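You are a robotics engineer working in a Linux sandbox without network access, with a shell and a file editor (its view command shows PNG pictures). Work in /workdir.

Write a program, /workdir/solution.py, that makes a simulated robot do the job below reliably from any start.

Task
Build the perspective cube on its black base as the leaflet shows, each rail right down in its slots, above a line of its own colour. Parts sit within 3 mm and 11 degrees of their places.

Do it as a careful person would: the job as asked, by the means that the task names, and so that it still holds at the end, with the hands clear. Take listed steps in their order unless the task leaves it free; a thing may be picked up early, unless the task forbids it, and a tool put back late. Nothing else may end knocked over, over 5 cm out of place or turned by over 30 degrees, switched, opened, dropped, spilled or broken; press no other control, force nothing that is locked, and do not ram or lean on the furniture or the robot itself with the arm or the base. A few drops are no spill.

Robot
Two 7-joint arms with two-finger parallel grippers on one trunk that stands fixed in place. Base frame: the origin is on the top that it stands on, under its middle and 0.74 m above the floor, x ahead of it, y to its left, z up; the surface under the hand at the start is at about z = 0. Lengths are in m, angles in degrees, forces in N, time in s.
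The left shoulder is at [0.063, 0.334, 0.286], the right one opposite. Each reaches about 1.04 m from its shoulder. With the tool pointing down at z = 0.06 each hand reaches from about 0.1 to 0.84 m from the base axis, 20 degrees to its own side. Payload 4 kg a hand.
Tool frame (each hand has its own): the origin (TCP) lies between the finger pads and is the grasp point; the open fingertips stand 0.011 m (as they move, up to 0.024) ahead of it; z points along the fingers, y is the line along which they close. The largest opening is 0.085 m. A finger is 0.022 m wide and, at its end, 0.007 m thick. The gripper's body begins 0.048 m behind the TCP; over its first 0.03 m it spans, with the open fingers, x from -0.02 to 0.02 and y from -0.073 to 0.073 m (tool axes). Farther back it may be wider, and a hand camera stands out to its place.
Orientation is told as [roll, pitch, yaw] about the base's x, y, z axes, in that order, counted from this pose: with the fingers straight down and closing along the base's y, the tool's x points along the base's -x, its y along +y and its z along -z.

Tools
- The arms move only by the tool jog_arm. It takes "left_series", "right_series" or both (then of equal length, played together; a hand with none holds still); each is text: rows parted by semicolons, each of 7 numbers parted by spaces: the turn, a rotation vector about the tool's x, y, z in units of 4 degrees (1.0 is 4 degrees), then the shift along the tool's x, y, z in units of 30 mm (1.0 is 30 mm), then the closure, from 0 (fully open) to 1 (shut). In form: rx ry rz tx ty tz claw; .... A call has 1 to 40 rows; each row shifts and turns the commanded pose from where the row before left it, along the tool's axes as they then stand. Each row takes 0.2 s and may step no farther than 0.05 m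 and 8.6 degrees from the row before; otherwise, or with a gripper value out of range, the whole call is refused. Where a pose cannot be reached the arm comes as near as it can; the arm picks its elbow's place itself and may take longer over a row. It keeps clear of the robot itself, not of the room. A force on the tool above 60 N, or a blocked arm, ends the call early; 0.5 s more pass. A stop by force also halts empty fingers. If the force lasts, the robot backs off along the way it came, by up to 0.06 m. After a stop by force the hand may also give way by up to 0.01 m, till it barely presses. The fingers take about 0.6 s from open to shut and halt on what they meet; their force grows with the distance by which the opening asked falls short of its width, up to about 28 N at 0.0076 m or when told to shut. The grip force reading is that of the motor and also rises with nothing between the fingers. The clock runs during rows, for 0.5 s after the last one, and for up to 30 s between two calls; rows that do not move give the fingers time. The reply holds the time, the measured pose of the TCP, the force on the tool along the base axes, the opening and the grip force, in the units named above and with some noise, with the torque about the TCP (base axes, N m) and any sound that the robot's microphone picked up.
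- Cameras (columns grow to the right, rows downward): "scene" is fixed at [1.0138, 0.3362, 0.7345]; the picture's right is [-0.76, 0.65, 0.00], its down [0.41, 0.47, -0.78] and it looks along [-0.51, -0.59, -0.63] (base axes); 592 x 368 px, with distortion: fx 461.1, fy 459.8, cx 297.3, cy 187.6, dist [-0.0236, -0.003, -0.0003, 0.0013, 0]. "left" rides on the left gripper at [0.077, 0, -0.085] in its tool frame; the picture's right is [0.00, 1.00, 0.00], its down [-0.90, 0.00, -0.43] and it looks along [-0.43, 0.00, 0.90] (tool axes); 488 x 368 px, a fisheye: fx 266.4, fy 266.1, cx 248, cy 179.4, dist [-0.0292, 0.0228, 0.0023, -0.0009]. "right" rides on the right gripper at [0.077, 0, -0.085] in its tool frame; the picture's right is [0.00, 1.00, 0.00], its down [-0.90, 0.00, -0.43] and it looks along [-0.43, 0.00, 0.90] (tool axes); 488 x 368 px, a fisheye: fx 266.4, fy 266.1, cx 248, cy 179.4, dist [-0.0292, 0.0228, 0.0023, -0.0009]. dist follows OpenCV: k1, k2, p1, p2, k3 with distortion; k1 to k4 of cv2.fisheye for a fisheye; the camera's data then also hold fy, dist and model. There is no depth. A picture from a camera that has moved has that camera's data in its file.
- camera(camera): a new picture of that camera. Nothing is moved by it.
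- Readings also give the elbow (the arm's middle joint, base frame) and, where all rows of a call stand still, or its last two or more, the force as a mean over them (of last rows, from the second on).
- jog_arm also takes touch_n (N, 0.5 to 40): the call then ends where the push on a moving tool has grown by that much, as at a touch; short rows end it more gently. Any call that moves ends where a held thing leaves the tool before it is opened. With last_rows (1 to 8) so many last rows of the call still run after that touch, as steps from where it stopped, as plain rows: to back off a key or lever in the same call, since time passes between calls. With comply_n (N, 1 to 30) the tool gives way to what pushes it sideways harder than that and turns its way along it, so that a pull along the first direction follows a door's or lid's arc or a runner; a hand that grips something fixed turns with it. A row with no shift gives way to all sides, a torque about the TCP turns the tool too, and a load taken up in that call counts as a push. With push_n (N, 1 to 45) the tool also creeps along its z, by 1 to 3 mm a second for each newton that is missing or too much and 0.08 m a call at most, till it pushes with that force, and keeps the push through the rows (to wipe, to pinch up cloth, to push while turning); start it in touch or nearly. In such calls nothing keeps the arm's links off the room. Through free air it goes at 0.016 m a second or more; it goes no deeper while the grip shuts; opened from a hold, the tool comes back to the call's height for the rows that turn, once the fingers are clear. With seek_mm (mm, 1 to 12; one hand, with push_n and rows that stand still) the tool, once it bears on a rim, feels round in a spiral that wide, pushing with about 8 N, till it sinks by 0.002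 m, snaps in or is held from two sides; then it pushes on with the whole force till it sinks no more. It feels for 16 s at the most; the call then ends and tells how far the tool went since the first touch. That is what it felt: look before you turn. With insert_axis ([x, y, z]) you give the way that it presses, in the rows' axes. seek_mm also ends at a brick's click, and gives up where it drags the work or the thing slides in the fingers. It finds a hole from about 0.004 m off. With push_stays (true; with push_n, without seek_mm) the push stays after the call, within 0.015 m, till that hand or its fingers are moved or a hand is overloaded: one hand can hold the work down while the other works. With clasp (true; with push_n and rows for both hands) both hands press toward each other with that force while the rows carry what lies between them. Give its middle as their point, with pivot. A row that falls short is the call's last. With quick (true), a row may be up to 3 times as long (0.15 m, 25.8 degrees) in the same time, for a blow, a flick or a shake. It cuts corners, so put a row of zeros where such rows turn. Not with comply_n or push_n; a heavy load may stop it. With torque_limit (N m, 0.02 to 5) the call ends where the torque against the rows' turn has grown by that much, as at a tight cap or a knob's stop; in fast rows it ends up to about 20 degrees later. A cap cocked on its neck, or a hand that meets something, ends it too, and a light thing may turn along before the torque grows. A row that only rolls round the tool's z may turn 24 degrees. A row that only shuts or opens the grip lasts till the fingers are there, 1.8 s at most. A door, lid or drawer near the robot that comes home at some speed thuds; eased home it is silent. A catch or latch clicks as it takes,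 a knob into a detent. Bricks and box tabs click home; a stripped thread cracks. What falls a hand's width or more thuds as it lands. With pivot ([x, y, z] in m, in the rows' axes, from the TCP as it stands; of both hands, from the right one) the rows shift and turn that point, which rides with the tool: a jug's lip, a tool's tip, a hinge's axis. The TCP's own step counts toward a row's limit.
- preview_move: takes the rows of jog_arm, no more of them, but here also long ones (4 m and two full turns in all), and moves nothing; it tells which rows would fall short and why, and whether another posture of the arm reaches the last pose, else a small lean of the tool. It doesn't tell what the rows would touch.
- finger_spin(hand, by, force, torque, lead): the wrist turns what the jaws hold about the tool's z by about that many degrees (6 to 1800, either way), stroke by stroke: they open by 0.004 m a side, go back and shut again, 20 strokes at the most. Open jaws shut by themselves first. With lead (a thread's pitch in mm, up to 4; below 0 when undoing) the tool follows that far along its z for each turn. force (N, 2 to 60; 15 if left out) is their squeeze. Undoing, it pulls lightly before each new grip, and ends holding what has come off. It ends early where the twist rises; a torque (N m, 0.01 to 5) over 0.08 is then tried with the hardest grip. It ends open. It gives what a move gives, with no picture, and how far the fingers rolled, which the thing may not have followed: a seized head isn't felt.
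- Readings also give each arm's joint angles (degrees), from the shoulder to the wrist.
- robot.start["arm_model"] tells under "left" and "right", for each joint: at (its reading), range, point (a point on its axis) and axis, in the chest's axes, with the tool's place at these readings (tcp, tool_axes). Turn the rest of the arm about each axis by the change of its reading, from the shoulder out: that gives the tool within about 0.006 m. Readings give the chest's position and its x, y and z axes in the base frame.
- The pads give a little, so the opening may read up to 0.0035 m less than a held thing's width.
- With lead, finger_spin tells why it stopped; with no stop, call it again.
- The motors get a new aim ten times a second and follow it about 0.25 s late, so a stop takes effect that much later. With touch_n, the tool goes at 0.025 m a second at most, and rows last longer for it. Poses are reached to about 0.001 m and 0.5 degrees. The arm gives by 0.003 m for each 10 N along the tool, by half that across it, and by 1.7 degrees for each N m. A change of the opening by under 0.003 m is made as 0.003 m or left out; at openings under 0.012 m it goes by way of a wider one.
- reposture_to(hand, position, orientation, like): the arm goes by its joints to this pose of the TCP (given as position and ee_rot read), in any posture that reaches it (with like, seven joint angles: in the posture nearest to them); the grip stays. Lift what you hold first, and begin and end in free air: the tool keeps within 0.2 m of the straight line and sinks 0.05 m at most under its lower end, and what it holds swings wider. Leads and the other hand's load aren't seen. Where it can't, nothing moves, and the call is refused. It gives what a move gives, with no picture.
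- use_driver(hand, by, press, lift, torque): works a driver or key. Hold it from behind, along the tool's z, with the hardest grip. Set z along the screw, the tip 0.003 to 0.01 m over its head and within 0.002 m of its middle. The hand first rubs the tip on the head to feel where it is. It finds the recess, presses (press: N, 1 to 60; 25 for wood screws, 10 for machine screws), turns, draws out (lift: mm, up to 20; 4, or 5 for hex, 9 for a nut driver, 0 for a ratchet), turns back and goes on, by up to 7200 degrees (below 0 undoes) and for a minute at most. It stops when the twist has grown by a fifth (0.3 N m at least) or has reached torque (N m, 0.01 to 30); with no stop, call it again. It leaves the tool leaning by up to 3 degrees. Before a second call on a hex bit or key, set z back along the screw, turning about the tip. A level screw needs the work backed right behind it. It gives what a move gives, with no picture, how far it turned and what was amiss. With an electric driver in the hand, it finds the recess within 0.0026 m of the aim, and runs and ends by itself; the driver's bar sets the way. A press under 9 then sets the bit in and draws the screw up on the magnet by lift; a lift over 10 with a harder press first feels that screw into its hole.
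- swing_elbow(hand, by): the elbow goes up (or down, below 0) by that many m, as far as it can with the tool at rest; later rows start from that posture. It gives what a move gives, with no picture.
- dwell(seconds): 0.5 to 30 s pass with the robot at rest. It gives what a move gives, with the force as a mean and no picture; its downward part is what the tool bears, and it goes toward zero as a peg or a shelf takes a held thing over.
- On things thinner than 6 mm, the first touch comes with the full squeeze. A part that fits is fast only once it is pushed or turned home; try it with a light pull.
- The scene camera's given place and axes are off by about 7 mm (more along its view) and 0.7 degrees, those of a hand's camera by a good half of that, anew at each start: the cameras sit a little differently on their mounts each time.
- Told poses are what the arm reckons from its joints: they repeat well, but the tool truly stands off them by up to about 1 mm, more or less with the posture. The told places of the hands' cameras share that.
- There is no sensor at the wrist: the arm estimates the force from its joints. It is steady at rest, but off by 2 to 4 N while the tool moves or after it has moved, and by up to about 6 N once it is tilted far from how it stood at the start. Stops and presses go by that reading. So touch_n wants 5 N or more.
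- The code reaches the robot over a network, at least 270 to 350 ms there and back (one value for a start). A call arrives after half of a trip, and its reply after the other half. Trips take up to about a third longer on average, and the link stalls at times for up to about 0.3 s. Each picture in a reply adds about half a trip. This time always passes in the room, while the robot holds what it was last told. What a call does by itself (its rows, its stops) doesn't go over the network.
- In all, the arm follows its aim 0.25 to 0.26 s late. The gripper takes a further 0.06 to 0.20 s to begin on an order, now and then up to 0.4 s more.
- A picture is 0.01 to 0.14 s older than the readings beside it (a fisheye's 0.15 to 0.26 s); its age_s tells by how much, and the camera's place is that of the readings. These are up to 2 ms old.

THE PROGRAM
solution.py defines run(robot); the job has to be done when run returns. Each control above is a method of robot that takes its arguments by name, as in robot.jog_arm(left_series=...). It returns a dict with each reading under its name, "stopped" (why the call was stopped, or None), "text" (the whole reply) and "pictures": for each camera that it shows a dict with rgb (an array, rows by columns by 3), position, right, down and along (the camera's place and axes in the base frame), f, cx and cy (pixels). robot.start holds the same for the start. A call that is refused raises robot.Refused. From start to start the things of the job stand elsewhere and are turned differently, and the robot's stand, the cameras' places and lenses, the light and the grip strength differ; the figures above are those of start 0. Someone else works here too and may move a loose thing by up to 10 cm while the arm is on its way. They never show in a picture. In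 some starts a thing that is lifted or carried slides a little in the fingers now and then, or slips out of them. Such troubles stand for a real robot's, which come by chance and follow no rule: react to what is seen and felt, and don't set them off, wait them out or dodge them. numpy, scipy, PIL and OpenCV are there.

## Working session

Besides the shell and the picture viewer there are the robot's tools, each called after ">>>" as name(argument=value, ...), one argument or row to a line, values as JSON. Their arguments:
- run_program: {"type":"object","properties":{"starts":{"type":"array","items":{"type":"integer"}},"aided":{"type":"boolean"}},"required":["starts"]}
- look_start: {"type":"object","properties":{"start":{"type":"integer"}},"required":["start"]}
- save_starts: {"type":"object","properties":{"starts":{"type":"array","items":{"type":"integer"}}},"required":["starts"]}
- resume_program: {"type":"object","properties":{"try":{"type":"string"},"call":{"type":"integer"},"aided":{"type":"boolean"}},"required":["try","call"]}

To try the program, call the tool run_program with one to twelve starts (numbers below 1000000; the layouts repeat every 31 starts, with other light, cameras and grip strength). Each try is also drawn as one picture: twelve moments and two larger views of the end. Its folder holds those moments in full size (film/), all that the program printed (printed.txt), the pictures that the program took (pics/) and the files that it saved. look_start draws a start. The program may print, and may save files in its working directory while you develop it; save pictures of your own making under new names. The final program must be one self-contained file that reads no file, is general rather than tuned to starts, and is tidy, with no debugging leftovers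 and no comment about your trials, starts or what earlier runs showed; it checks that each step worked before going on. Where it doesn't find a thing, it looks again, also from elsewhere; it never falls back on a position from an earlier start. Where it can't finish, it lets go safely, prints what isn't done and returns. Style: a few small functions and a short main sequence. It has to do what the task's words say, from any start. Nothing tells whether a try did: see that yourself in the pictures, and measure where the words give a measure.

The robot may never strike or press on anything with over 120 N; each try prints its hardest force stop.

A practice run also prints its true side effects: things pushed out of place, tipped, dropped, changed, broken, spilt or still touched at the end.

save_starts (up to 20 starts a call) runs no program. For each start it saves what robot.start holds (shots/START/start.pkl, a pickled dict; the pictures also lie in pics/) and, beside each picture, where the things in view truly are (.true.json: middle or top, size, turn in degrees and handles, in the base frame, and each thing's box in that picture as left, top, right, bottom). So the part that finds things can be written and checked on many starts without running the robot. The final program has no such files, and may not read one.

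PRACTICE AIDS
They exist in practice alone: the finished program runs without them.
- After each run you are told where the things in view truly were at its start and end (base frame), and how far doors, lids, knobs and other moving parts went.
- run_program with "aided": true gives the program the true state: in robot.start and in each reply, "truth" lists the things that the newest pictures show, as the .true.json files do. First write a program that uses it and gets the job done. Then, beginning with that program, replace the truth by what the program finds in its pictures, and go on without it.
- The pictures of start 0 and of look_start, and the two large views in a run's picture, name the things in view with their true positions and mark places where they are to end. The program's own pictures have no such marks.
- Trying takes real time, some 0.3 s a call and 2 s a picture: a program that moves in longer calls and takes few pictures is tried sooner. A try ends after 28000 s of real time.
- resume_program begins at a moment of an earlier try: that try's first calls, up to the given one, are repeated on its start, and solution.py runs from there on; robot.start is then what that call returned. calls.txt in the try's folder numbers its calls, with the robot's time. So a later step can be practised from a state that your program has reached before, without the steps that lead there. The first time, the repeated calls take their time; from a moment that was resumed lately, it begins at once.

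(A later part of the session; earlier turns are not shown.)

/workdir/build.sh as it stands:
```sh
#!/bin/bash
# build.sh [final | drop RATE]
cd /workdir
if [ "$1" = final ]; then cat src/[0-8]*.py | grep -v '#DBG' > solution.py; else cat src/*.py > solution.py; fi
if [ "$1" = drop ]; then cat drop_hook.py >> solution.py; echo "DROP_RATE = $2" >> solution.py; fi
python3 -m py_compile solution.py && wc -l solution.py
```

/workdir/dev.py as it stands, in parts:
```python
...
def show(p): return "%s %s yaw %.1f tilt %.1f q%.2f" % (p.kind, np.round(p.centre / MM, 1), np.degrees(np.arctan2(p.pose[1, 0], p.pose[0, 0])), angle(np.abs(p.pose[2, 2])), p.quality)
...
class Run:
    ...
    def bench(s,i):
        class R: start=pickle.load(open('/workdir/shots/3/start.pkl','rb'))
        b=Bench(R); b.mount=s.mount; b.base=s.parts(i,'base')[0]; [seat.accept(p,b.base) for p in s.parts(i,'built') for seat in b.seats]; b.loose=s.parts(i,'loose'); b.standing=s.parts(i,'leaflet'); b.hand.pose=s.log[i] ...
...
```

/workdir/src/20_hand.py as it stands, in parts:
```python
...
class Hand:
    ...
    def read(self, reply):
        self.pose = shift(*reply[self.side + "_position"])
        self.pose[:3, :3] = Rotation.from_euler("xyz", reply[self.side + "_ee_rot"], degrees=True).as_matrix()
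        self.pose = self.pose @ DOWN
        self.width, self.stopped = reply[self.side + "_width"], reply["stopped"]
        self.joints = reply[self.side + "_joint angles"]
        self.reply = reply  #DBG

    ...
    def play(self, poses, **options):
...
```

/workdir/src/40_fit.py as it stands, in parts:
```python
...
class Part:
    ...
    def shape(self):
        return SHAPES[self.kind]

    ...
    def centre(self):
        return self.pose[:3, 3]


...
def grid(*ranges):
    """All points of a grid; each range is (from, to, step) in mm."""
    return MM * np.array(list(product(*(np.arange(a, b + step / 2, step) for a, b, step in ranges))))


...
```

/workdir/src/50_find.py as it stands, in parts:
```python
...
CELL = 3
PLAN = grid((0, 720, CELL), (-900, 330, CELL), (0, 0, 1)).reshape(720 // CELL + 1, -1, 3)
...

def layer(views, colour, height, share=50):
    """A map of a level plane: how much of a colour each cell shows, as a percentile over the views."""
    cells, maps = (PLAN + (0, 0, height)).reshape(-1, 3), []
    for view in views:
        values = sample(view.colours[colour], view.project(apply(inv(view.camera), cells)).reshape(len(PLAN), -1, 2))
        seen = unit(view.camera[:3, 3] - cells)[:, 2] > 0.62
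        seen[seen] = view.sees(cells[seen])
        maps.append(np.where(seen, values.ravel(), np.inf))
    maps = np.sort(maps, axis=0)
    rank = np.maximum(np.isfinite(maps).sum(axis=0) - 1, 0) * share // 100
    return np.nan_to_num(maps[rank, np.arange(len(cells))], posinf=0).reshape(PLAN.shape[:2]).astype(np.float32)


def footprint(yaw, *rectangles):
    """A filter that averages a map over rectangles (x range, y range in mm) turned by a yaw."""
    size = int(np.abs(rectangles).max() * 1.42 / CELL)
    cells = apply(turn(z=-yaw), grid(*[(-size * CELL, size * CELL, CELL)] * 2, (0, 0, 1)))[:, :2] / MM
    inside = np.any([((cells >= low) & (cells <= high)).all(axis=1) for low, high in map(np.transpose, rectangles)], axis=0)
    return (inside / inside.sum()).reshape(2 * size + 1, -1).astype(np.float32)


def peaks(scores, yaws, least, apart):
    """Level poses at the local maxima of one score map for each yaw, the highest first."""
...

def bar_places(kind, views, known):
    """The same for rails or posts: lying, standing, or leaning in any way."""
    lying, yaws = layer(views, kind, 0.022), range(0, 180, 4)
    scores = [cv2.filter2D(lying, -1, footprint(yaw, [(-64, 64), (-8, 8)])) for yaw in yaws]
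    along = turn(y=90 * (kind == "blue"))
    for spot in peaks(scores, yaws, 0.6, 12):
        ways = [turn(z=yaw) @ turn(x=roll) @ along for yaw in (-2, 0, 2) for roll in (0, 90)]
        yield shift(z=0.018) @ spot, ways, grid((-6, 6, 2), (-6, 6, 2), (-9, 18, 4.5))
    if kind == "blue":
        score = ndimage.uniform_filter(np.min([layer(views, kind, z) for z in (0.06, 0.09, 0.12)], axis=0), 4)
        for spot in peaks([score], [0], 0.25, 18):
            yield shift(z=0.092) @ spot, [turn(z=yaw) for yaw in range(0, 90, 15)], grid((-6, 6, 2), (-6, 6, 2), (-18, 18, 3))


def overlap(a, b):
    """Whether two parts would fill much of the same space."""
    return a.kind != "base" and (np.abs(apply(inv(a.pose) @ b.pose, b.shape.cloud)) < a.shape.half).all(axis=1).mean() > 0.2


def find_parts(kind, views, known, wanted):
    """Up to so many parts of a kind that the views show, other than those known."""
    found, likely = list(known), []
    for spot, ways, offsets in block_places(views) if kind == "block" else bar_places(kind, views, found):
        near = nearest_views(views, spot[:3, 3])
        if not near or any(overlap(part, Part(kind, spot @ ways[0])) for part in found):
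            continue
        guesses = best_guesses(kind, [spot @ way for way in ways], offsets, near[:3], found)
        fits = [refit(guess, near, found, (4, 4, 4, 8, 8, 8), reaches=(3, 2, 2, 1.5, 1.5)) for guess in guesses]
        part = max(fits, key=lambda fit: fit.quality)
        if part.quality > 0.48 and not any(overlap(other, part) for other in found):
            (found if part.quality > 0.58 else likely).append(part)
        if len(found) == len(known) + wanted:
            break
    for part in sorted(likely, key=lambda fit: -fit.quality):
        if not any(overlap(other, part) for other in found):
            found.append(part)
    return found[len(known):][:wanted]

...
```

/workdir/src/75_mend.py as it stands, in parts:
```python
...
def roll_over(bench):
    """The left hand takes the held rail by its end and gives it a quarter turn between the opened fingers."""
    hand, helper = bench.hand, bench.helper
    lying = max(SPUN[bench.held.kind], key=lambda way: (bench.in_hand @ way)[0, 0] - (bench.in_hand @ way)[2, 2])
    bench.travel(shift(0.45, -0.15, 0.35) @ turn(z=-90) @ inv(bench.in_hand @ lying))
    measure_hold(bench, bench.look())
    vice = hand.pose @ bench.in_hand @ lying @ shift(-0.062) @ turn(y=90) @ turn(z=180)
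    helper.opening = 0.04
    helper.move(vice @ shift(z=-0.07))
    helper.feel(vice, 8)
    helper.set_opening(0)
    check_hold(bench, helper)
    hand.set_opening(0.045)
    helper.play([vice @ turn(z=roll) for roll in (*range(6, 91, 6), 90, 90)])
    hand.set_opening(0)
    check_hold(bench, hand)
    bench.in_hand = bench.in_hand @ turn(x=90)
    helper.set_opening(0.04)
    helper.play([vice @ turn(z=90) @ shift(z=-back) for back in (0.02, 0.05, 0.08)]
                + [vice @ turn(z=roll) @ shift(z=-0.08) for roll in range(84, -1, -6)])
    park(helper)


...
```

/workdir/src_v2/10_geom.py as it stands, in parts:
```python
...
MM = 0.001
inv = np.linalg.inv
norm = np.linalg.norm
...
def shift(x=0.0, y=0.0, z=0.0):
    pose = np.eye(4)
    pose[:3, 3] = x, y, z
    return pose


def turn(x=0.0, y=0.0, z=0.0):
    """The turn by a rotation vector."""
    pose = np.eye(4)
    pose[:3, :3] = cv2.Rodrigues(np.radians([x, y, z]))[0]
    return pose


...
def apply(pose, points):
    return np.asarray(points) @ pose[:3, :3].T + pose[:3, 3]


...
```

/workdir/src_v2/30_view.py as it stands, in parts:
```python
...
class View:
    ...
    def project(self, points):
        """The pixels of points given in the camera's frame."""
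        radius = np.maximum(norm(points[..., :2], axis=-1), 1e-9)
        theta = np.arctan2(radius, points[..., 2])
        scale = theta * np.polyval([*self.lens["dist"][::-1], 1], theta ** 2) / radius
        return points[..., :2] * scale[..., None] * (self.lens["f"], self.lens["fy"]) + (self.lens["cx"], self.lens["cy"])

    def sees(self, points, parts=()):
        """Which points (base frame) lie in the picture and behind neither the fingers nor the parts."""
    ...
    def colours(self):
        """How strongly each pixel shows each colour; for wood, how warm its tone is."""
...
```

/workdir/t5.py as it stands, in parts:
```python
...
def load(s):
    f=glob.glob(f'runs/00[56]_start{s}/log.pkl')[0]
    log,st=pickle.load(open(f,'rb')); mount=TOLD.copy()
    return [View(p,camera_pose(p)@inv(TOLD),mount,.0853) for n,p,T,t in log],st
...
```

View /workdir/v/a.png

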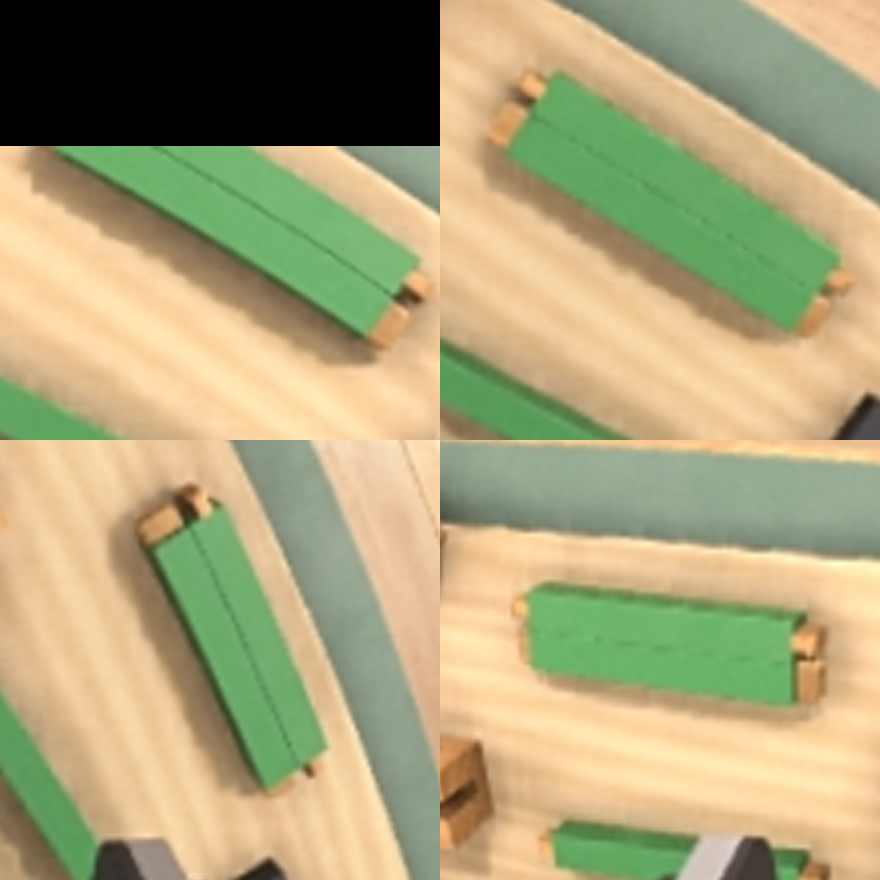

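```bash
cd /workdir && cp -r src src_v3 && python3 - <<'E'
import re
p='src/50_find.py'; s=open(p).read()
old=s[s.index('def bar_places'):s.index('def overlap')]
new='''def bar_places(kind, views, known):
    """The same for rails or posts: lying, standing, or leaning in any way."""
    lying, yaws = layer(views, kind, 0.022), range(0, 180, 4)
    scores = [cv2.filter2D(lying, -1, footprint(yaw, [(-64, 64), (-8, 8)])) for yaw in yaws]
    along = turn(y=90 * (kind == "blue"))
    for spot in peaks(scores, yaws, 0.6, 12):
        ways = [turn(z=yaw) @ turn(x=roll) @ along for yaw in (-2, 0, 2) for roll in (0, 90)]
        yield shift(z=0.018) @ spot, ways, grid((-10, 10, 2), (-10, 10, 2), (-9, 18, 4.5))
    if kind == "blue":
        score = ndimage.uniform_filter(np.min([layer(views, kind, z) for z in (0.06, 0.09, 0.12)], axis=0), 4)
        for spot in peaks([score], [0], 0.25, 18):
            yield shift(z=0.092) @ spot, [turn(z=yaw) for yaw in range(0, 90, 15)], grid((-6, 6, 2), (-6, 6, 2), (-18, 18, 3))
    for spot in stray_lines(kind, views, known):
        ways = [turn(0, pitch, yaw) @ turn(x=roll) @ along for pitch in range(-8, 9, 4) for yaw in (-3, 0, 3) for roll in range(0, 180, 30)]
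        yield spot, ways, grid((-8, 8, 2), (-8, 8, 2), (-15, 15, 3))


def stray_lines(kind, views, known):
    """Poses whose x runs through space that shows a colour for which no known part accounts."""
    for view in views:
        stray = view.colours["stray"] = view.colours[kind].copy()
        for part in known:
            if part.kind == kind and view.sees(part.centre[None])[0]:
                pixels = view.project(apply(inv(view.camera) @ part.pose, part.shape.cloud))
                cv2.fillConvexPoly(stray, cv2.convexHull(np.rint(pixels).astype(np.int32)), 0)
    size, ways = MM * CELL * np.array([1, 1, 2]), [turn(z=yaw) @ turn(y=pitch) for yaw in range(0, 360, 6) for pitch in range(0, 90, 7)]
    volume = ndimage.uniform_filter(np.dstack([layer(views, "stray", z) for z in np.arange(0, 0.25, size[2])]), (5, 5, 3))
    cells, run = np.argwhere(volume > 0.5)[::3], grid((-60, 60, 15), (0, 0, 1), (0, 0, 1))
    scores = np.array([ndimage.map_coordinates(volume, (cells[:, None] + apply(way, run) / size).T, order=1).mean(axis=0) for way in ways])
    for _ in range(6):
        if scores.max(initial=0) > 0.4:
            way, cell = np.unravel_index(scores.argmax(), scores.shape)
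            yield shift(*PLAN[0, 0] + cells[cell] * size) @ ways[way]
            scores[:, norm((cells - cells[cell]) * size, axis=1) < 0.02] = 0


'''
s=s.replace(old,new); open(p,'w').write(s)
E
cat > t31.py <<'E'
exec(open('dev.py').read())
r=Run('013_start4'); V=[r.view(i) for i in range(19,29)]
b=r.bench(28)
def note(*a): print(*a)
b.loose=[p for p in b.loose if not(p.kind=='green' and p.centre[0]>.42)]
known=b.parts
t=time.time()
for s in stray_lines('green',V,known): print(s[:3,3],s[:3,0],time.time()-t)
t=time.time()
for p in find_parts('green',V,known,2): print(show(p),time.time()-t)
E
OMP_NUM_THREADS=1 python3 t31.py
```

```text
[ 0.49 -0.08  0.03] [ 0.    0.88 -0.47] 19.85512399673462
[ 0.48 -0.08  0.01] [ 0.    0.99 -0.12] 19.855880737304688
[ 0.49 -0.09  0.05] [-0.1   0.93 -0.36] 19.856266260147095
[ 0.49 -0.07  0.01] [ 0.    0.97 -0.24] 19.856609344482422
[ 0.49 -0.1   0.03] [ 0.    0.88 -0.47] 19.859856605529785
[ 0.49 -0.06  0.03] [-0.09  0.81 -0.57] 19.860372066497803
green [478.5 -81.7  17. ] yaw 89.4 tilt 69.7 q0.58 31.868614435195923
green [499.8 -81.8  17.8] yaw 89.3 tilt 6.7 q0.55 31.86871027946472
```

```bash
cd /workdir && python3 - <<'E'
p='src/50_find.py'; s=open(p).read()
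s=s.replace('''def layer(views, colour, height, share=50):
    """A map of a level plane: how much of a colour each cell shows, as a percentile over the views."""
    cells, maps = (PLAN + (0, 0, height)).reshape(-1, 3), []''','''def layer(views, colour, height, share=50, plan=PLAN):
    """A map of a level plane: how much of a colour each cell shows, as a percentile over the views."""
    cells, maps = (plan + (0, 0, height)).reshape(-1, 3), []''')
s=s.replace('.reshape(len(PLAN), -1, 2))','.reshape(len(plan), -1, 2))').replace('posinf=0).reshape(PLAN.shape[:2])','posinf=0).reshape(plan.shape[:2])')
old=s[s.index('def stray_lines'):s.index('def overlap')]
new='''def stray_lines(kind, views, known):
    """Poses whose x runs through space that shows a colour for which no known part accounts."""
    for view in views:
        stray = view.colours[kind].copy()
        for part in known:
            if part.kind == kind and view.sees(part.centre[None])[0]:
                pixels = view.project(apply(inv(view.camera) @ part.pose, part.shape.cloud))
                cv2.fillConvexPoly(stray, cv2.convexHull(np.rint(pixels).astype(np.int32)), 0)
        view.colours["stray"] = cv2.GaussianBlur(stray, (0, 0), 4)
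    size, ways = 2 * CELL * MM, [turn(z=yaw) @ turn(y=pitch) for yaw in range(0, 360, 5) for pitch in range(0, 90, 6)]
    volume = np.dstack([layer(views, "stray", z, 40, PLAN[::2, ::2]) for z in np.arange(0, 0.26, size)])
    cells, run = np.argwhere(volume > 0.4), grid((-60, 60, 15), (0, 0, 1), (0, 0, 1)) / size
    scores = np.array([ndimage.map_coordinates(volume, (cells[:, None] + apply(way, run)).T, order=1).mean(axis=0) for way in ways])
    for _ in range(6):
        if scores.max(initial=0) > 0.35:
            way, cell = np.unravel_index(scores.argmax(), scores.shape)
            yield shift(*PLAN[0, 0] + cells[cell] * size) @ ways[way]
            scores[:, norm(cells - cells[cell], axis=1) < 3.5] = 0


'''
s=s.replace(old,new); open(p,'w').write(s)

p='src/75_mend.py'; s=open(p).read()
s=s.replace('''for roll in (*range(6, 91, 6), 90, 90)])''','''for roll in (*range(-6, -91, -6), -90, -90)])''')
s=s.replace('''    helper.play([vice @ turn(z=90) @ shift(z=-back) for back in (0.02, 0.05, 0.08)]
                + [vice @ turn(z=roll) @ shift(z=-0.08) for roll in range(84, -1, -6)])''','''    helper.play([vice @ turn(z=-90) @ shift(z=-back) for back in (0.02, 0.05, 0.08)]
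                + [vice @ turn(z=roll) @ shift(z=-0.08) for roll in range(-84, 1, 6)])''')
open(p,'w').write(s)
E
OMP_NUM_THREADS=1 python3 t31.py; ./build.sh drop 0.2
```

```text
[ 0.49 -0.08  0.03] [ 0.    0.87 -0.5 ] 4.963687896728516
[ 0.49 -0.1   0.02] [ 0.    0.98 -0.21] 4.964609384536743
[ 0.49 -0.07  0.01] [ 0.    0.98 -0.21] 4.965182304382324
[ 0.49 -0.1   0.04] [ 0.    0.81 -0.59] 4.965677499771118
[ 0.49 -0.05  0.03] [ 0.    0.98 -0.21] 4.9661054611206055
[ 0.49 -0.07  0.05] [ 0.    0.5  -0.87] 4.966575622558594
green [499.8 -81.8  17.8] yaw 89.3 tilt 6.7 q0.55 20.23521614074707
1234 solution.py
```

```bash
cd /workdir && tail -5 solution.py && grep -n "def stray_lines\|range(-6, -91" solution.py && ls runs | tail -3
```

```text
    for seat in leaflet_order():
        if RNG.random() < DROP_RATE:
            PLAN_DROPS[seat.name] = RNG.random() ** 2 * 0.7
    hook_run(robot)
DROP_RATE = 0.2
532:def stray_lines(kind, views, known):
1037:    helper.play([vice @ turn(z=roll) for roll in (*range(-6, -91, -6), -90, -90)])
011_start7
012_start15
013_start4
```

>>> run_program(
  starts=[7,9,20],
  aided=true,
)

```text
start 7: the program ran to its end; ended at 762 s after 343 calls; force stops 0; side effects: none; picture: runs/014_start7/film.png
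truly, at the start (base frame, m): corner block middle [0.468, -0.699, 0.029], turned 92.0 degrees; corner block middle [0.407, -0.66, 0.029], turned 2.0 degrees; corner block middle [0.275, -0.682, 0.029], turned 93.0 degrees; corner block middle [0.201, -0.697, 0.029], turned 146.0 degrees; corner block middle [0.435, 0.048, 0.029], turned -2.0 degrees; corner block middle [0.34, 0.063, 0.029], turned -107.0 degrees; corner block middle [0.275, 0.048, 0.029], turned -175.0 degrees; corner block middle [0.175, 0.06, 0.029], turned 134.0 degrees; red rail middle [0.445, -0.552, 0.018], turned -89.0 degrees; red rail middle [0.39, -0.552, 0.018], turned -92.0 degrees; red rail middle [0.335, -0.552, 0.018], turned -88.0 degrees; red rail middle [0.242, -0.547, 0.018], turned 96.0 degrees; green rail middle [0.445, -0.082, 0.018], turned -89.0 degrees; green rail middle [0.39, -0.082, 0.018], turned -92.0 degrees; green rail middle [0.335, -0.082, 0.018], turned -88.0 degrees; green rail middle [0.28, -0.082, 0.018], turned -91.0 degrees
truly, at the end (base frame, m): corner block middle [0.468, -0.699, 0.029], turned 92.0 degrees; corner block middle [0.407, -0.66, 0.029], turned 2.0 degrees; corner block middle [0.376, -0.401, 0.047], turned 90.0 degrees; corner block middle [0.206, -0.231, 0.047], turned -90.0 degrees; corner block middle [0.414, -0.078, 0.037], turned -89.0 degrees; corner block middle [0.375, -0.231, 0.047], turned -180.0 degrees; corner block middle [0.275, 0.048, 0.029], turned -175.0 degrees; corner block middle [0.206, -0.401, 0.047], turned 0.0 degrees; red rail middle [0.376, -0.315, 0.047], turned 90.0 degrees; red rail middle [0.39, -0.552, 0.018], turned -92.0 degrees; red rail middle [0.206, -0.316, 0.047], turned 90.0 degrees; red rail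 middle [0.242, -0.547, 0.018], turned 96.0 degrees; green rail middle [0.445, -0.082, 0.018], turned -89.0 degrees; green rail middle [0.384, -0.082, 0.018], turned -89.0 degrees; green rail middle [0.291, -0.401, 0.047], turned 180.0 degrees; green rail middle [0.291, -0.231, 0.047], turned 0.0 degrees
Setback: practice drop
Setback: practice drop
Setback: practice drop
Setback: it found no way there; nothing moved
Setback: the arm did not get there (None)
Setback: the arm did not get there (None)
Setback: the arm did not get there (None)
Setback: the arm did not get there (None)
Setback: the arm did not get there (None)
Setback: the arm did not get there (None)
Setback: the arm did not get there (None)
Setback: the arm did not get there (None)
Setback: the arm did not get there (None)
Setback: the arm did not get there (None)
Setback: the arm did not get there (None)
Setback: the arm did not get there (None)
Setback: the arm did not get there (None)
Setback: the arm did not get there (None)
Setback: the arm did not get there (None)
Setback: the arm did not get there (None)
Setback: the arm did not get there (None)
Not done: post 3, post 4, top block 1, top block 2, top block 3, top block 4, top green rail 1, top green rail 2, top red rail 1, top red rail 2

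start 9: the program ran to its end; ended at 958 s after 416 calls; force stops 0; side effects: none; picture: runs/014_start9/film.png
truly, at the start (base frame, m): corner block middle [0.552, -0.701, 0.029], turned 82.0 degrees; corner block middle [0.475, -0.682, 0.029], turned 153.0 degrees; corner block middle [0.411, -0.707, 0.029], turned -89.0 degrees; corner block middle [0.295, -0.682, 0.029], turned 174.0 degrees; corner block middle [0.575, 0.072, 0.029], turned -14.0 degrees; corner block middle [0.479, 0.051, 0.029], turned 59.0 degrees; corner block middle [0.352, 0.063, 0.029], turned 89.0 degrees; corner block middle [0.256, 0.053, 0.029], turned -108.0 degrees; red rail middle [0.545, -0.552, 0.018], turned -89.0 degrees; red rail middle [0.49, -0.552, 0.018], turned -92.0 degrees; red rail middle [0.435, -0.552, 0.018], turned -88.0 degrees; red rail middle [0.38, -0.552, 0.018], turned -91.0 degrees; green rail middle [0.545, -0.082, 0.018], turned -89.0 degrees; green rail middle [0.49, -0.082, 0.018], turned -92.0 degrees; green rail middle [0.435, -0.082, 0.018], turned -88.0 degrees; green rail middle [0.38, -0.082, 0.018], turned -91.0 degrees
truly, at the end (base frame, m): corner block middle [0.476, -0.402, 0.047], turned 90.0 degrees; corner block middle [0.475, -0.402, 0.217], turned 89.0 degrees; corner block middle [0.306, -0.403, 0.217], turned 0.0 degrees; corner block middle [0.306, -0.403, 0.047], turned 0.0 degrees; corner block middle [0.305, -0.232, 0.217], turned -90.0 degrees; corner block middle [0.476, -0.232, 0.047], turned 180.0 degrees; corner block middle [0.476, -0.232, 0.217], turned -180.0 degrees; corner block middle [0.305, -0.232, 0.047], turned -90.0 degrees; red rail middle [0.476, -0.318, 0.217], turned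 90.0 degrees; red rail middle [0.476, -0.317, 0.047], turned -90.0 degrees; red rail middle [0.306, -0.317, 0.047], turned -90.0 degrees; red rail middle [0.306, -0.317, 0.217], turned 90.0 degrees; green rail middle [0.39, -0.232, 0.217], turned -180.0 degrees; green rail middle [0.39, -0.232, 0.047], turned -180.0 degrees; green rail middle [0.39, -0.402, 0.047], turned 0.0 degrees; green rail middle [0.39, -0.403, 0.217], turned 0.0 degrees
Setback: the arm did not get there (stopped in row 14 (right hand): the held thing left the tool; the commanded pose is now the measured one)
Not done: nothing

start 20: the program ran to its end; ended at 1019 s after 445 calls; force stops 0; side effects: none; picture: runs/014_start20/film.png
truly, at the start (base frame, m): corner block middle [0.574, -0.702, 0.029], turned 80.0 degrees; corner block middle [0.455, -0.682, 0.029], turned 5.0 degrees; corner block middle [0.375, -0.682, 0.029], turned 93.0 degrees; corner block middle [0.227, -0.691, 0.026], turned 142.0 degrees; corner block middle [0.535, 0.048, 0.029], turned -2.0 degrees; corner block middle [0.43, 0.033, 0.029], turned -3.0 degrees; corner block middle [0.326, 0.013, 0.029], turned -91.0 degrees; corner block middle [0.243, -0.002, 0.029], turned -57.0 degrees; red rail middle [0.545, -0.552, 0.018], turned -89.0 degrees; red rail middle [0.49, -0.552, 0.018], turned -92.0 degrees; red rail middle [0.435, -0.552, 0.018], turned -88.0 degrees; red rail middle [0.38, -0.552, 0.018], turned -91.0 degrees; green rail middle [0.545, -0.082, 0.018], turned -89.0 degrees; green rail middle [0.49, -0.082, 0.018], turned -92.0 degrees; green rail middle [0.435, -0.082, 0.018], turned -88.0 degrees; green rail middle [0.38, -0.082, 0.018], turned -91.0 degrees
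truly, at the end (base frame, m): corner block middle [0.306, -0.401, 0.217], turned 0.0 degrees; corner block middle [0.475, -0.402, 0.047], turned 90.0 degrees; corner block middle [0.305, -0.401, 0.047], turned -1.0 degrees; corner block middle [0.307, -0.23, 0.217], turned -90.0 degrees; corner block middle [0.306, -0.231, 0.047], turned -90.0 degrees; corner block middle [0.476, -0.231, 0.047], turned 180.0 degrees; corner block middle [0.476, -0.401, 0.217], turned 89.0 degrees; corner block middle [0.476, -0.23, 0.217], turned -180.0 degrees; red rail middle [0.477, -0.315, 0.217], turned 90.0 degrees; red rail middle [0.306, -0.315, 0.047], turned 90.0 degrees; red rail middle [0.476, -0.316, 0.047], turned 90.0 degrees; red rail middle [0.307, -0.316, 0.217], turned -90.0 degrees; green rail middle [0.391, -0.401, 0.217], turned 180.0 degrees; green rail middle [0.39, -0.231, 0.047], turned 180.0 degrees; green rail middle [0.39, -0.402, 0.047], turned 0.0 degrees; green rail middle [0.392, -0.23, 0.217], turned 0.0 degrees
Setback: the fingers did not get hold of the red part
Setback: practice drop
Not done: nothing
```

```bash
cd /workdir && grep -n "=====\|DROPPED\|SETBACK\|HEARD\|straighten" runs/014_start7/notes.txt | head -40 | cut -c1-160; sed -n '/===== post 2/,$p' runs/014_start7/notes.txt | grep -v "^look\|^found" | head -70 | cut -c1-200
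```

```text
58:===== bottom block 1
79:===== bottom block 2
90:DROPPED bottom block 2 row 2 at [ 0.33 -0.61  0.11]
91:SETBACK practice drop
134:===== bottom block 2
155:===== bottom block 3
167:DROPPED bottom block 3 row 9 at [ 0.43 -0.08  0.11]
168:SETBACK practice drop
211:===== bottom block 3
233:===== bottom block 4
255:===== bottom green rail 1
280:===== bottom green rail 2
291:DROPPED bottom green rail 2 row 0 at [ 0.28 -0.08  0.13]
292:SETBACK practice drop
295:jog straighten [-56.9, 21.4, 6.1, 66.7, -2.4, 92.6, 2.6] None
333:===== bottom green rail 2
359:===== bottom red rail 1
384:===== bottom red rail 2
409:===== post 1
412:jog straighten [-57.0, 20.9, 7.8, 67.0, -2.5, 92.3, 2.6] None
432:===== post 2
453:===== post 3
457:SETBACK it found no way there; nothing moved
461:SETBACK the arm did not get there (None)
465:SETBACK the arm did not get there (None)
469:SETBACK the arm did not get there (None)
473:SETBACK the arm did not get there (None)
477:SETBACK the arm did not get there (None)
481:SETBACK the arm did not get there (None)
485:SETBACK the arm did not get there (None)
489:SETBACK the arm did not get there (None)
493:SETBACK the arm did not get there (None)
497:SETBACK the arm did not get there (None)
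501:SETBACK the arm did not get there (None)
505:SETBACK the arm did not get there (None)
509:SETBACK the arm did not get there (None)
513:SETBACK the arm did not get there (None)
517:SETBACK the arm did not get there (None)
521:SETBACK the arm did not get there (None)
525:SETBACK the arm did not get there (None)
===== post 2
chose blue [ 195.5 -126.5   92.4] yaw 3.8 tilt 0.0 q0.66 cost 1.0 pitch -0 yaw -90 tips [-0.  0. 29.]
jog 17 {} off [-0.66 -0.38  0.65] [-0.   -0.2  -0.01] w 27.6 F [1.9, 0.2, 1.1] J [-41 -10 -85 126 -12  56  57] None
pick blue [ 195.1 -126.6   92. ] yaw 0.2 tilt 0.1 q0.75 was blue [ 195.5 -126.5   92.4] yaw 3.8 tilt 0.0 q0.66 
jog 4 {} off [-0.75 -0.06 -0.73] [ 0.07 -0.32 -0.14] w 27.6 F [0.9, -0.1, 1.4] J [-45 -11 -88 127 -14  54  56] None
jog 18 {'touch_n': 8} off [0.83 0.47 0.37] [-0.23 -0.02 -0.14] w 27.6 F [0.0, -0.3, 1.0] J [ -67  -19 -106  134  -26   44   70] None
jog 3 {} off [-0.   0.1  0. ] [0.3 0.4 0. ] w 18.0 F [1.0, -0.2, 1.3] J [ -68  -18 -106  134  -27   44   71] None
jog 6 {} off [ 0.4 -0.7  0.4] [-0.  0. -0.] w 18.0 F [0.6, -0.5, 0.0] J [-55 -14 -96 130 -18  50  61] None
jog 17 {} off [-0.65 -0.89 -1.15] [-0.2  -0.19  0.07] w 18.0 F [1.7, 0.6, 1.1] J [-144  -20 -109  112  -21   62  134] None
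hold q0.69 (0.69) slid [-1.07 -0.18  0.19] [ 0.07 -0.5  -0.01] 
bearer block [ 376.3 -401.3   46.9] yaw 89.9 tilt 0.0 q0.67 moved [-0.47 -0.84  0.03] TRUTH err [ 0.3  0.7 -0.1] yaw -0.1 tilt 0
jog 6 {} off [-0.61 -0.   -0.64] [-0.13 -0.09  0.06] w 18.0 F [1.0, -0.6, -0.3] J [-142  -21 -110  115  -23   59  133] None
jog 5 {'touch_n': 12} off [-0.31 -0.2  -0.14] [-0.13 -0.09  0.06] w 18.0 F [1.6, -0.6, 0.0] J [-144  -22 -111  117  -25   58  135] None
jog 6 {'touch_n': 12} off [-0.36  0.   -5.94] [-0.13 -0.09  0.06] w 18.0 F [1.3, -0.7, 1.1] J [-144  -23 -112  118  -26   56  136] stopped in row 6 (right hand): the force on the tool changed by as mu
short -0.1
jog 3 {} off [0.  0.1 0. ] [0.1 0.  0. ] w 37.5 F [1.4, -0.7, 0.6] J [-144  -23 -112  117  -26   56  136] None
jog 6 {} off [ 1.   -0.2   0.21] [ 0.4  0.1 -0. ] w 37.5 F [1.5, -0.8, -0.2] J [-137  -18 -106  110  -19   67  128] None
placed blue [ 376.3 -401.8  130.5] yaw 0.3 tilt 0.1 q0.77 moved [-0.14 -0.05 -1.26] 
===== post 3
chose blue [195.4 -46.3  92.3] yaw 88.1 tilt 0.0 q0.71 cost 0.8 pitch -0 yaw -90 tips [ 0.  0. 29.]
jog 24 {} off [-1.29 -1.06  1.5 ] [-0.2   0.1  -0.28] w 27.6 F [0.5, 0.3, 1.0] J [-78 -36 -98  68 -37 103  34] None
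jog 3 {} off [-0.06 -0.09  0.2 ] [ 0.   -0.2   0.12] w 27.6 F [0.4, -0.3, 0.4] J [-78 -36 -98  68 -37 104  33] None
SETBACK it found no way there; nothing moved
jog 3 {} off [-0.45 -0.05  0.  ] [0.2 0.1 0.2] w 85.3 F [1.3, -1.7, 0.7] J [ 14   7  36  83  -4  91 126] None
jog 29 {} off [ -71.92 -247.53   -0.5 ] [ -0.17   0.15 -32.5 ] w 27.6 F [1.3, -0.2, 1.2] J [-176  -40  -93   66  -41  106   36] None
jog 10 {} off [ -70.51 -245.17   -0.8 ] [ -0.22   0.7  -32.1 ] w 27.6 F [-0.1, -0.4, 2.6] J [-175  -41  -90   66  -43  107   37] None
SETBACK the arm did not get there (None)
jog 3 {} off [ 0.52  0.1  -0.4 ] [-0.2 -0.2 -0.3] w 85.3 F [1.6, -0.7, 1.1] J [ 15   7  36  83  -4  91 125] None
jog 10 {} off [ -39.19 -186.82   -1.6 ] [ -0.27   0.68 -24.1 ] w 27.6 F [1.0, 0.5, 1.2] J [-176  -41  -91   66  -43  107   37] None
jog 8 {} off [ -38.94 -185.57   -2.7 ] [ -0.28   1.09 -24.09] w 27.6 F [-0.4, 0.7, 0.3] J [-175  -40  -90   67  -43  106   37] None
SETBACK the arm did not get there (None)
jog 3 {} off [ 0.15 -0.11 -0.1 ] [0.2 0.1 0.3] w 85.3 F [-0.2, -0.3, 0.4] J [ 14   7  36  83  -4  91 126] None
jog 13 {} off [-104.54 -290.79   -1.3 ] [ -0.17   1.04 -39.59] w 27.6 F [-0.1, 0.9, 1.3] J [-176  -40  -90   67  -43  106   38] None
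jog 11 {} off [-103.18 -290.14   -2.6 ] [ -0.09   1.55 -39.59] w 27.6 F [1.6, 0.3, 1.0] J [-175  -40  -90   67  -43  106   38] None
SETBACK the arm did not get there (None)
jog 3 {} off [ 0.13 -0.21  0.  ] [-0.2 -0.2 -0.3] w 85.3 F [-1.0, 0.1, 0.6] J [ 15   7  35  83  -4  91 125] None
jog 11 {} off [ -49.85 -208.8    -2.5 ] [ -0.86   1.56 -27.58] w 27.6 F [1.2, 0.5, 1.3] J [-175  -40  -90   67  -43  106   38] None
jog 9 {} off [ -48.71 -206.98   -3.6 ] [ -0.75   2.05 -27.08] w 27.6 F [1.3, -0.3, 0.3] J [-175  -40  -90   67  -43  105   37] None
SETBACK the arm did not get there (None)
jog 3 {} off [-0.52  0.48 -0.1 ] [0.2 0.1 0.2] w 85.3 F [-0.9, -0.1, 1.4] J [ 14   7  36  83  -4  91 126] None
jog 11 {} off [ -62.93 -234.24   -3.4 ] [ -0.78   2.11 -31.08] w 27.6 F [1.3, -0.2, 1.1] J [-176  -40  -90   67  -43  105   38] None
jog 9 {} off [ -61.66 -232.96   -4.6 ] [ -0.74   2.62 -31.07] w 27.6 F [0.4, 0.0, -0.1] J [-175  -40  -89   68  -43  105   38] None
SETBACK the arm did not get there (None)
jog 3 {} off [ 0.22 -0.64  0.2 ] [-0.2 -0.2 -0.2] w 85.3 F [-0.7, 1.4, 0.4] J [ 15   7  35  83  -4  91 125] None
jog 10 {} off [ -33.04 -175.2    -4.6 ] [ -0.94   2.45 -23.07] w 27.6 F [0.5, 0.1, -0.1] J [-175  -40  -89   68  -43  105   38] None
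jog 8 {} off [ -32.66 -173.61   -4.8 ] [ -0.92   2.55 -23.07] w 27.6 F [0.8, -0.6, 0.5] J [-176  -40  -90   68  -43  105   38] None
SETBACK the arm did not get there (None)
jog 3 {} off [-0.04 -0.06  0.2 ] [-0.   0.5  0.3] w 85.3 F [1.1, 0.5, 0.8] J [ 14   7  36  83  -5  92 126] None
jog 13 {} off [ -95.71 -281.72   -4.3 ] [ -1.12   2.66 -38.56] w 27.6 F [1.0, 0.7, 0.9] J [-176  -39  -91   68  -41  104   37] None
jog 11 {} off [ -94.5  -280.27   -4.7 ] [ -1.05   3.17 -38.54] w 27.6 F [0.6, -0.9, 0.2] J [-175  -39  -91   68  -41  103   37] None
SETBACK the arm did not get there (None)
jog 3 {} off [ 0.13 -0.21  0.1 ] [ 0.2  0.1 -0.3] w 85.3 F [1.0, 1.0, 1.8] J [ 14   7  35  83  -4  91 125] None
jog 11 {} off [ -43.61 -197.     -5.7 ] [ -1.37   3.01 -26.05] w 27.6 F [0.4, -1.0, 0.1] J [-176  -39  -91   68  -41  103   36] None
jog 8 {} off [ -42.3  -195.08   -6.4 ] [ -1.36   3.52 -26.03] w 27.6 F [0.3, -2.4, 0.1] J [-175  -40  -89   68  -42  104   38] None
SETBACK the arm did not get there (None)
jog 3 {} off [-0.21  0.09  0.  ] [ 0.  -0.1  0.2] w 85.3 F [1.5, -0.1, 1.2] J [ 14   7  35  83  -4  91 126] None
jog 11 {} off [ -55.75 -223.18   -7.3 ] [ -1.24   3.58 -30.03] w 27.6 F [0.6, -0.4, -0.3] J [-176  -40  -89   68  -42  104   38] None
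jog 9 {} off [ -54.75 -221.58   -7.4 ] [ -1.74   4.03 -30.01] w 27.6 F [1.0, -1.4, 1.3] J [-175  -40  -89   68  -42  103   38] None
SETBACK the arm did not get there (None)
jog 3 {} off [-0.11  0.06  0.  ] [ 0.  -0.1  0.2] w 85.3 F [1.4, 0.0, 1.3] J [ 14   7  35  83  -4  91 126] None
jog 10 {} off [ -27.34 -162.55   -8.4 ] [ -2.01   3.88 -22.01] w 27.6 F [0.7, 0.2, 0.5] J [-175  -40  -89   68  -42  103   38] None
jog 8 {} off [ -26.74 -160.21   -8.4 ] [ -2.03   4.38 -21.49] w 27.6 F [0.4, -0.5, 0.5] J [-175  -38  -91   69  -40  101   37] None
SETBACK the arm did not get there (None)
jog 3 {} off [-0.11  0.06  0.1 ] [-0.  -0.1 -0.3] w 85.3 F [1.3, 0.5, 0.9] J [ 15   7  35  83  -4  91 125] None
jog 13 {} off [ -86.78 -271.35   -8.3 ] [ -1.42   4.68 -37.48] w 27.6 F [1.0, 0.0, -0.2] J [-175  -38  -91   69  -40  101   37] None
jog 10 {} off [ -85.67 -270.88   -9.6 ] [ -1.53   4.7  -36.98] w 27.6 F [1.1, -0.7, 1.4] J [-176  -38  -91   68  -40  102   36] None
SETBACK the arm did not get there (None)
jog 3 {} off [-0.11  0.06  0.1 ] [ 0.  -0.1  0.2] w 85.3 F [1.3, 0.3, 0.2] J [ 14   7  35  83  -4  91 126] None
jog 11 {} off [ -37.06 -185.36   -9.2 ] [ -1.98   4.57 -24.98] w 27.6 F [1.1, 0.7, 1.1] J [-176  -39  -89   69  -41  102   38] None
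jog 8 {} off [ -36.99 -184.28   -9.3 ] [ -1.99   4.98 -24.97] w 27.6 F [0.9, 0.0, 0.3] J [-175  -41  -85   69  -44  103   40] None
```

View /workdir/runs/014_start7/film.png

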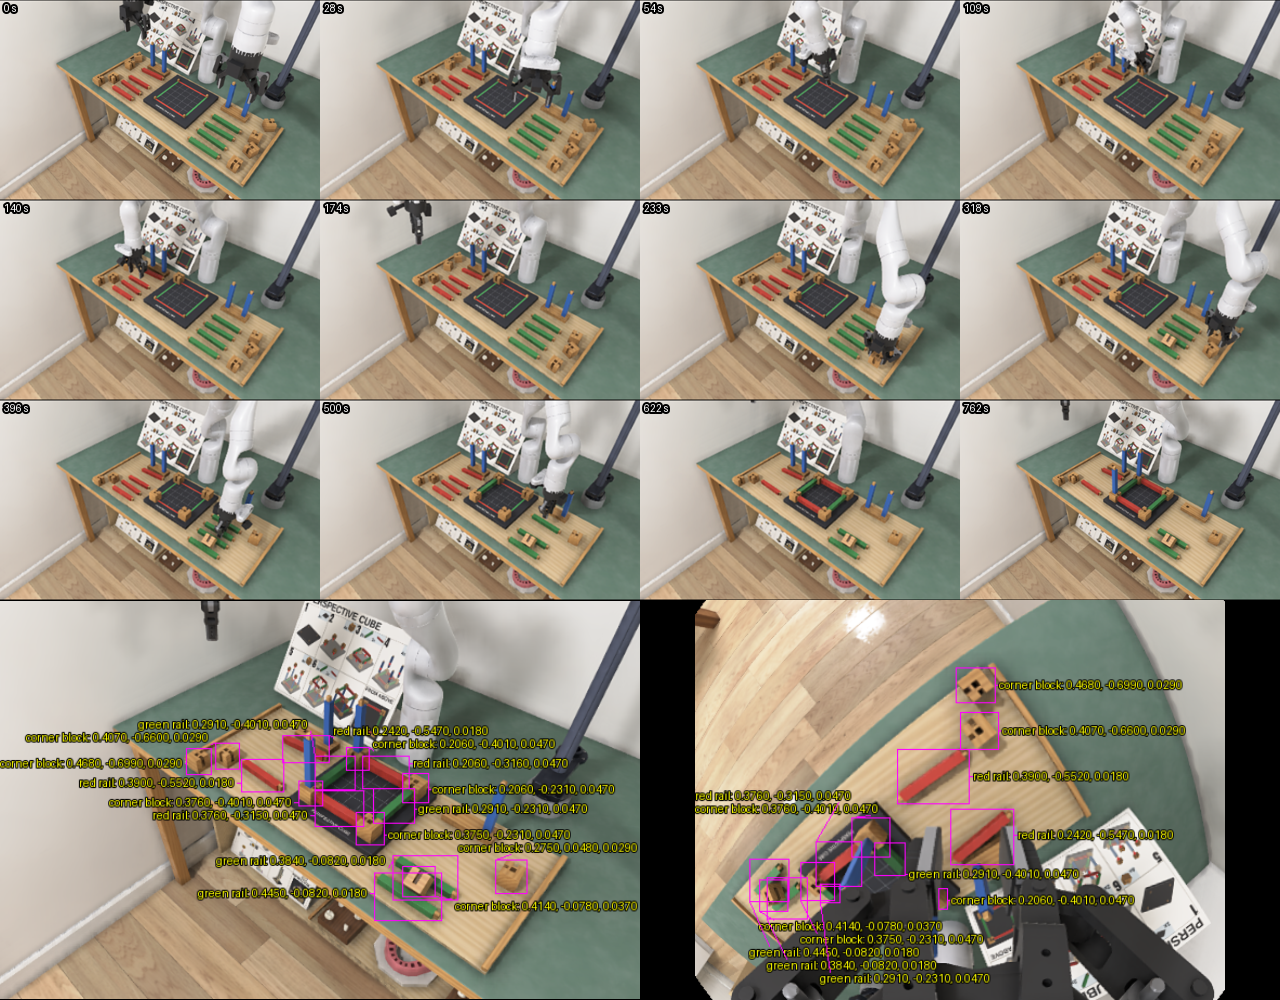

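```bash
cd /workdir && sed -n '1,456p' runs/014_start7/notes.txt | grep "^jog\|=====\|^chose" | sed -e 's/off.*J \[/J [/' -e 's/stopped in.*/STOP/' -e "s/{'touch_n': /t/" -e 's/{} //' -e 's/None//' | awk '/=====/{printf "\n%s\n",$0;next} /^chose/{print substr($0,1,100);next} {n=$2+0; if(n>8|| $2=="straighten") print "    "$0}' | sed -n '28,130p'; head -3 runs/014_start7/calls.txt | cut -c1-200; python3 -c "
import pickle
s=pickle.load(open('shots/7/start.pkl','rb')); print(s['arm_model']['right'])"
```

```text
    jog 9 J [-29  24  38  74 -16  78  13] 

===== bottom block 2
chose block [ 288.5 -679.1   29.5] yaw 115.0 tilt 0.0 q0.69 cost 1.0 pitch 0 yaw 180 tips [ 0.  0. -
    jog 22 J [-43  29  20 109 -14  44  95] 
    jog 18 t8} J [-46  37  16 112 -17  34  98] 
    jog 14 J [  8  19  28 131 -16  33  32] 

===== bottom block 3
chose block [435.2  48.7  28.3] yaw -2.2 tilt 0.0 q0.73 cost 0.9 pitch -0 yaw 180 tips [ 0. -0. -1.]
    jog 29 J [ 33  43 -20  83  17  57 120] 
    jog 18 t8} J [ 34  48 -20  86  19  49 118] 
    jog 33 J [-24   7  56  92  -6  84   8] 
    jog 9 J [38 21 -1 71  0 80  1] 
    jog 9 J [20 21 10 72 -4 80  4] 
    jog 9 J [-1 22 19 71 -8 81  7] 
    jog 9 J [-18  23  30  71 -12  82  10] 

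===== bottom block 3
chose block [340.2  63.8  28. ] yaw -107.7 tilt 0.0 q0.71 cost 1.0 pitch -0 yaw -90 tips [ 0.  0. -1
    jog 37 J [ 41  38 -21  94  17  51  94] 
    jog 18 t8} J [ 43  44 -19  98  20  42  91] 
    jog 19 J [ 11  21  -2 125   1  34  76] 

===== bottom block 4
chose block [ 201.6 -696.2   29.4] yaw 146.0 tilt 0.0 q0.67 cost 5.2 pitch -20 yaw -180 tips [-0.   
    jog 34 J [-53  45  49  97 -43  76  -6] 
    jog 18 t8} J [-52  50  45 103 -48  68  -3] 
    jog 27 J [ 33  19  13 139 -16  43  -7] 

===== bottom green rail 1
chose green [335.3 -81.3  17.1] yaw 91.9 tilt 0.0 q0.70 cost 5.1 pitch -0 yaw 180 tips [15. -0. -6.]
    jog 22 J [ 40  28  -5 116   4  37  45] 
    jog 18 t8} J [ 41  36  -4 119   6  26  43] 
    jog 19 J [  3  12  23 138  -9  32  28] 
    jog 10 t12} J [  1  19  20 137 -13  26  30] 
    jog 9 t12} J [ -5  23  15 140 -18  20  35] STOP

===== bottom green rail 2
chose green [280.  -81.5  16.7] yaw 88.9 tilt 0.0 q0.82 cost 6.6 pitch -0 yaw -180 tips [ 0. -0. -6.
    jog 20 J [ 92  33  61 126 -43  45 -93] 
    jog 18 t8} J [ 82  40  48 129 -57  36 -81] 
    jog 31 J [-27  28  60  68 -24  97  21] 
    jog straighten [-56.9, 21.4, 6.1, 66.7, -2.4, 92.6, 2.6] 
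    jog 10 J [-55   7   6  97  -1  76   1] 
    jog 9 J [ 25  27 -44  77  21  76 -16] 
    jog 9 J [  4  26 -38  77  18  75 -13] 
    jog 9 J [-17  24 -29  76  13  74 -10] 
    jog 9 J [-38  24 -21  76   9  74  -7] 
    jog 9 J [-55  23 -10  76   5  73  -3] 

===== bottom green rail 2
chose green [280.2 -83.1  16.6] yaw 88.1 tilt 4.2 q0.66 cost 4.5 pitch -0 yaw -180 tips [ 0. -0. -6.
    jog 31 J [  28   27  -22  121   11   37 -149] 
    jog 18 t8} J [  35   34  -14  126   16   23 -154] 
    jog 20 J [-10  16 -41 137  20  33 -46] 
    jog 10 t12} J [ -5  23 -34 136  25  29 -50] 
    jog 9 t12} J [  2  26 -27 139  31  22 -56] STOP

===== bottom red rail 1
chose red [ 445.1 -551.6   17.1] yaw 91.0 tilt 0.0 q0.75 cost 1.7 pitch -0 yaw 90 tips [ 0. -0. -6.]
    jog 19 J [-65  47 -57 102  47  58  79] 
    jog 18 t8} J [-62  54 -52 105  55  51  74] 
    jog 31 J [  -5   20  -12  126    7   35 -102] 
    jog 10 t12} J [  -6   24  -11  128    8   29 -100] 
    jog 9 t12} J [  -4   27   -9  129   10   24 -102] STOP

===== bottom red rail 2
chose red [ 334.7 -551.4   16.9] yaw 92.1 tilt 4.2 q0.68 cost 13.8 pitch -35 yaw -90 tips [ 0.59 -0.
    jog 15 J [-63  50 -13  85  -7  77 -34] 
    jog 18 t8} J [-64  53 -14  94  -9  65 -30] 
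    jog 30 J [ 13  35 -55 141  43  65 -16] 
    jog 10 t12} J [ 19  42 -50 141  48  63 -25] 
    jog 9 t12} J [ 22  47 -46 141  53  60 -29] STOP

===== post 1
chose blue [ 195.1 -586.4   92.6] yaw -0.5 tilt 0.0 q0.73 cost 2.0 pitch -0 yaw -90 tips [-0. -0. 29
    jog 32 J [-70  22 -13  66   5  92  -4] 
    jog straighten [-57.0, 20.9, 7.8, 67.0, -2.5, 92.3, 2.6] 
    jog 19 J [-59   5   4 121   0  54  62] 
    jog 18 t8} J [-59  12   4 128  -1  40  64] 
    jog 24 J [-39 -13  -5 134  -1  59 125] 

===== post 2
chose blue [ 195.5 -126.5   92.4] yaw 3.8 tilt 0.0 q0.66 cost 1.0 pitch -0 yaw -90 tips [-0.  0. 29.
    jog 17 J [-41 -10 -85 126 -12  56  57] 
    jog 18 t8} J [ -67  -19 -106  134  -26   44   70] 
    jog 17 J [-144  -20 -109  112  -21   62  134] 

===== post 3
chose blue [195.4 -46.3  92.3] yaw 88.1 tilt 0.0 q0.71 cost 0.8 pitch -0 yaw -90 tips [ 0.  0. 29.]
    jog 24 J [-78 -36 -98  68 -37 103  34] 
1 3.9 s jog_arm
2 9.0 s jog_arm
3 10.4 s jog_arm
{'at': [0.05, 7.41, 32.66, 95.21, -4.08, 78.54, -146.8], 'range': [[-175.0, 175.0], [-126.0, 126.0], [-175.0, 175.0], [2.0, 145.0], [-175.0, 175.0], [-117.0, 117.0], [-175.0, 175.0]], 'point': [[0.06, -0.33, -0.1283], [0.06, -0.3354, 0.0], [0.0871, -0.3417, 0.2087], [0.1177, -0.3363, 0.4168], [0.292, -0.4428, 0.3751], [0.379, -0.4996, 0.3541], [0.3792, -0.4994, 0.1866]], 'axis': [[0.0, 0.0, 1.0], [-0.0009, 1.0, 0.0], [-0.129, -0.0001, -0.9916], [0.5345, 0.8423, -0.0696], [-0.8201, 0.5368, 0.1982], [0.5476, 0.8367, 0.0001], [-0.0004, 0.0002, 1.0]], 'slides': [False, False, False, False, False, False, False], 'tcp': [0.3792, -0.4995, 0.0446], 'tool_axes': [[-1.0, 0.0001, -0.0004], [0.0001, 1.0, -0.0002], [0.0004, -0.0002, -1.0]]}
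```

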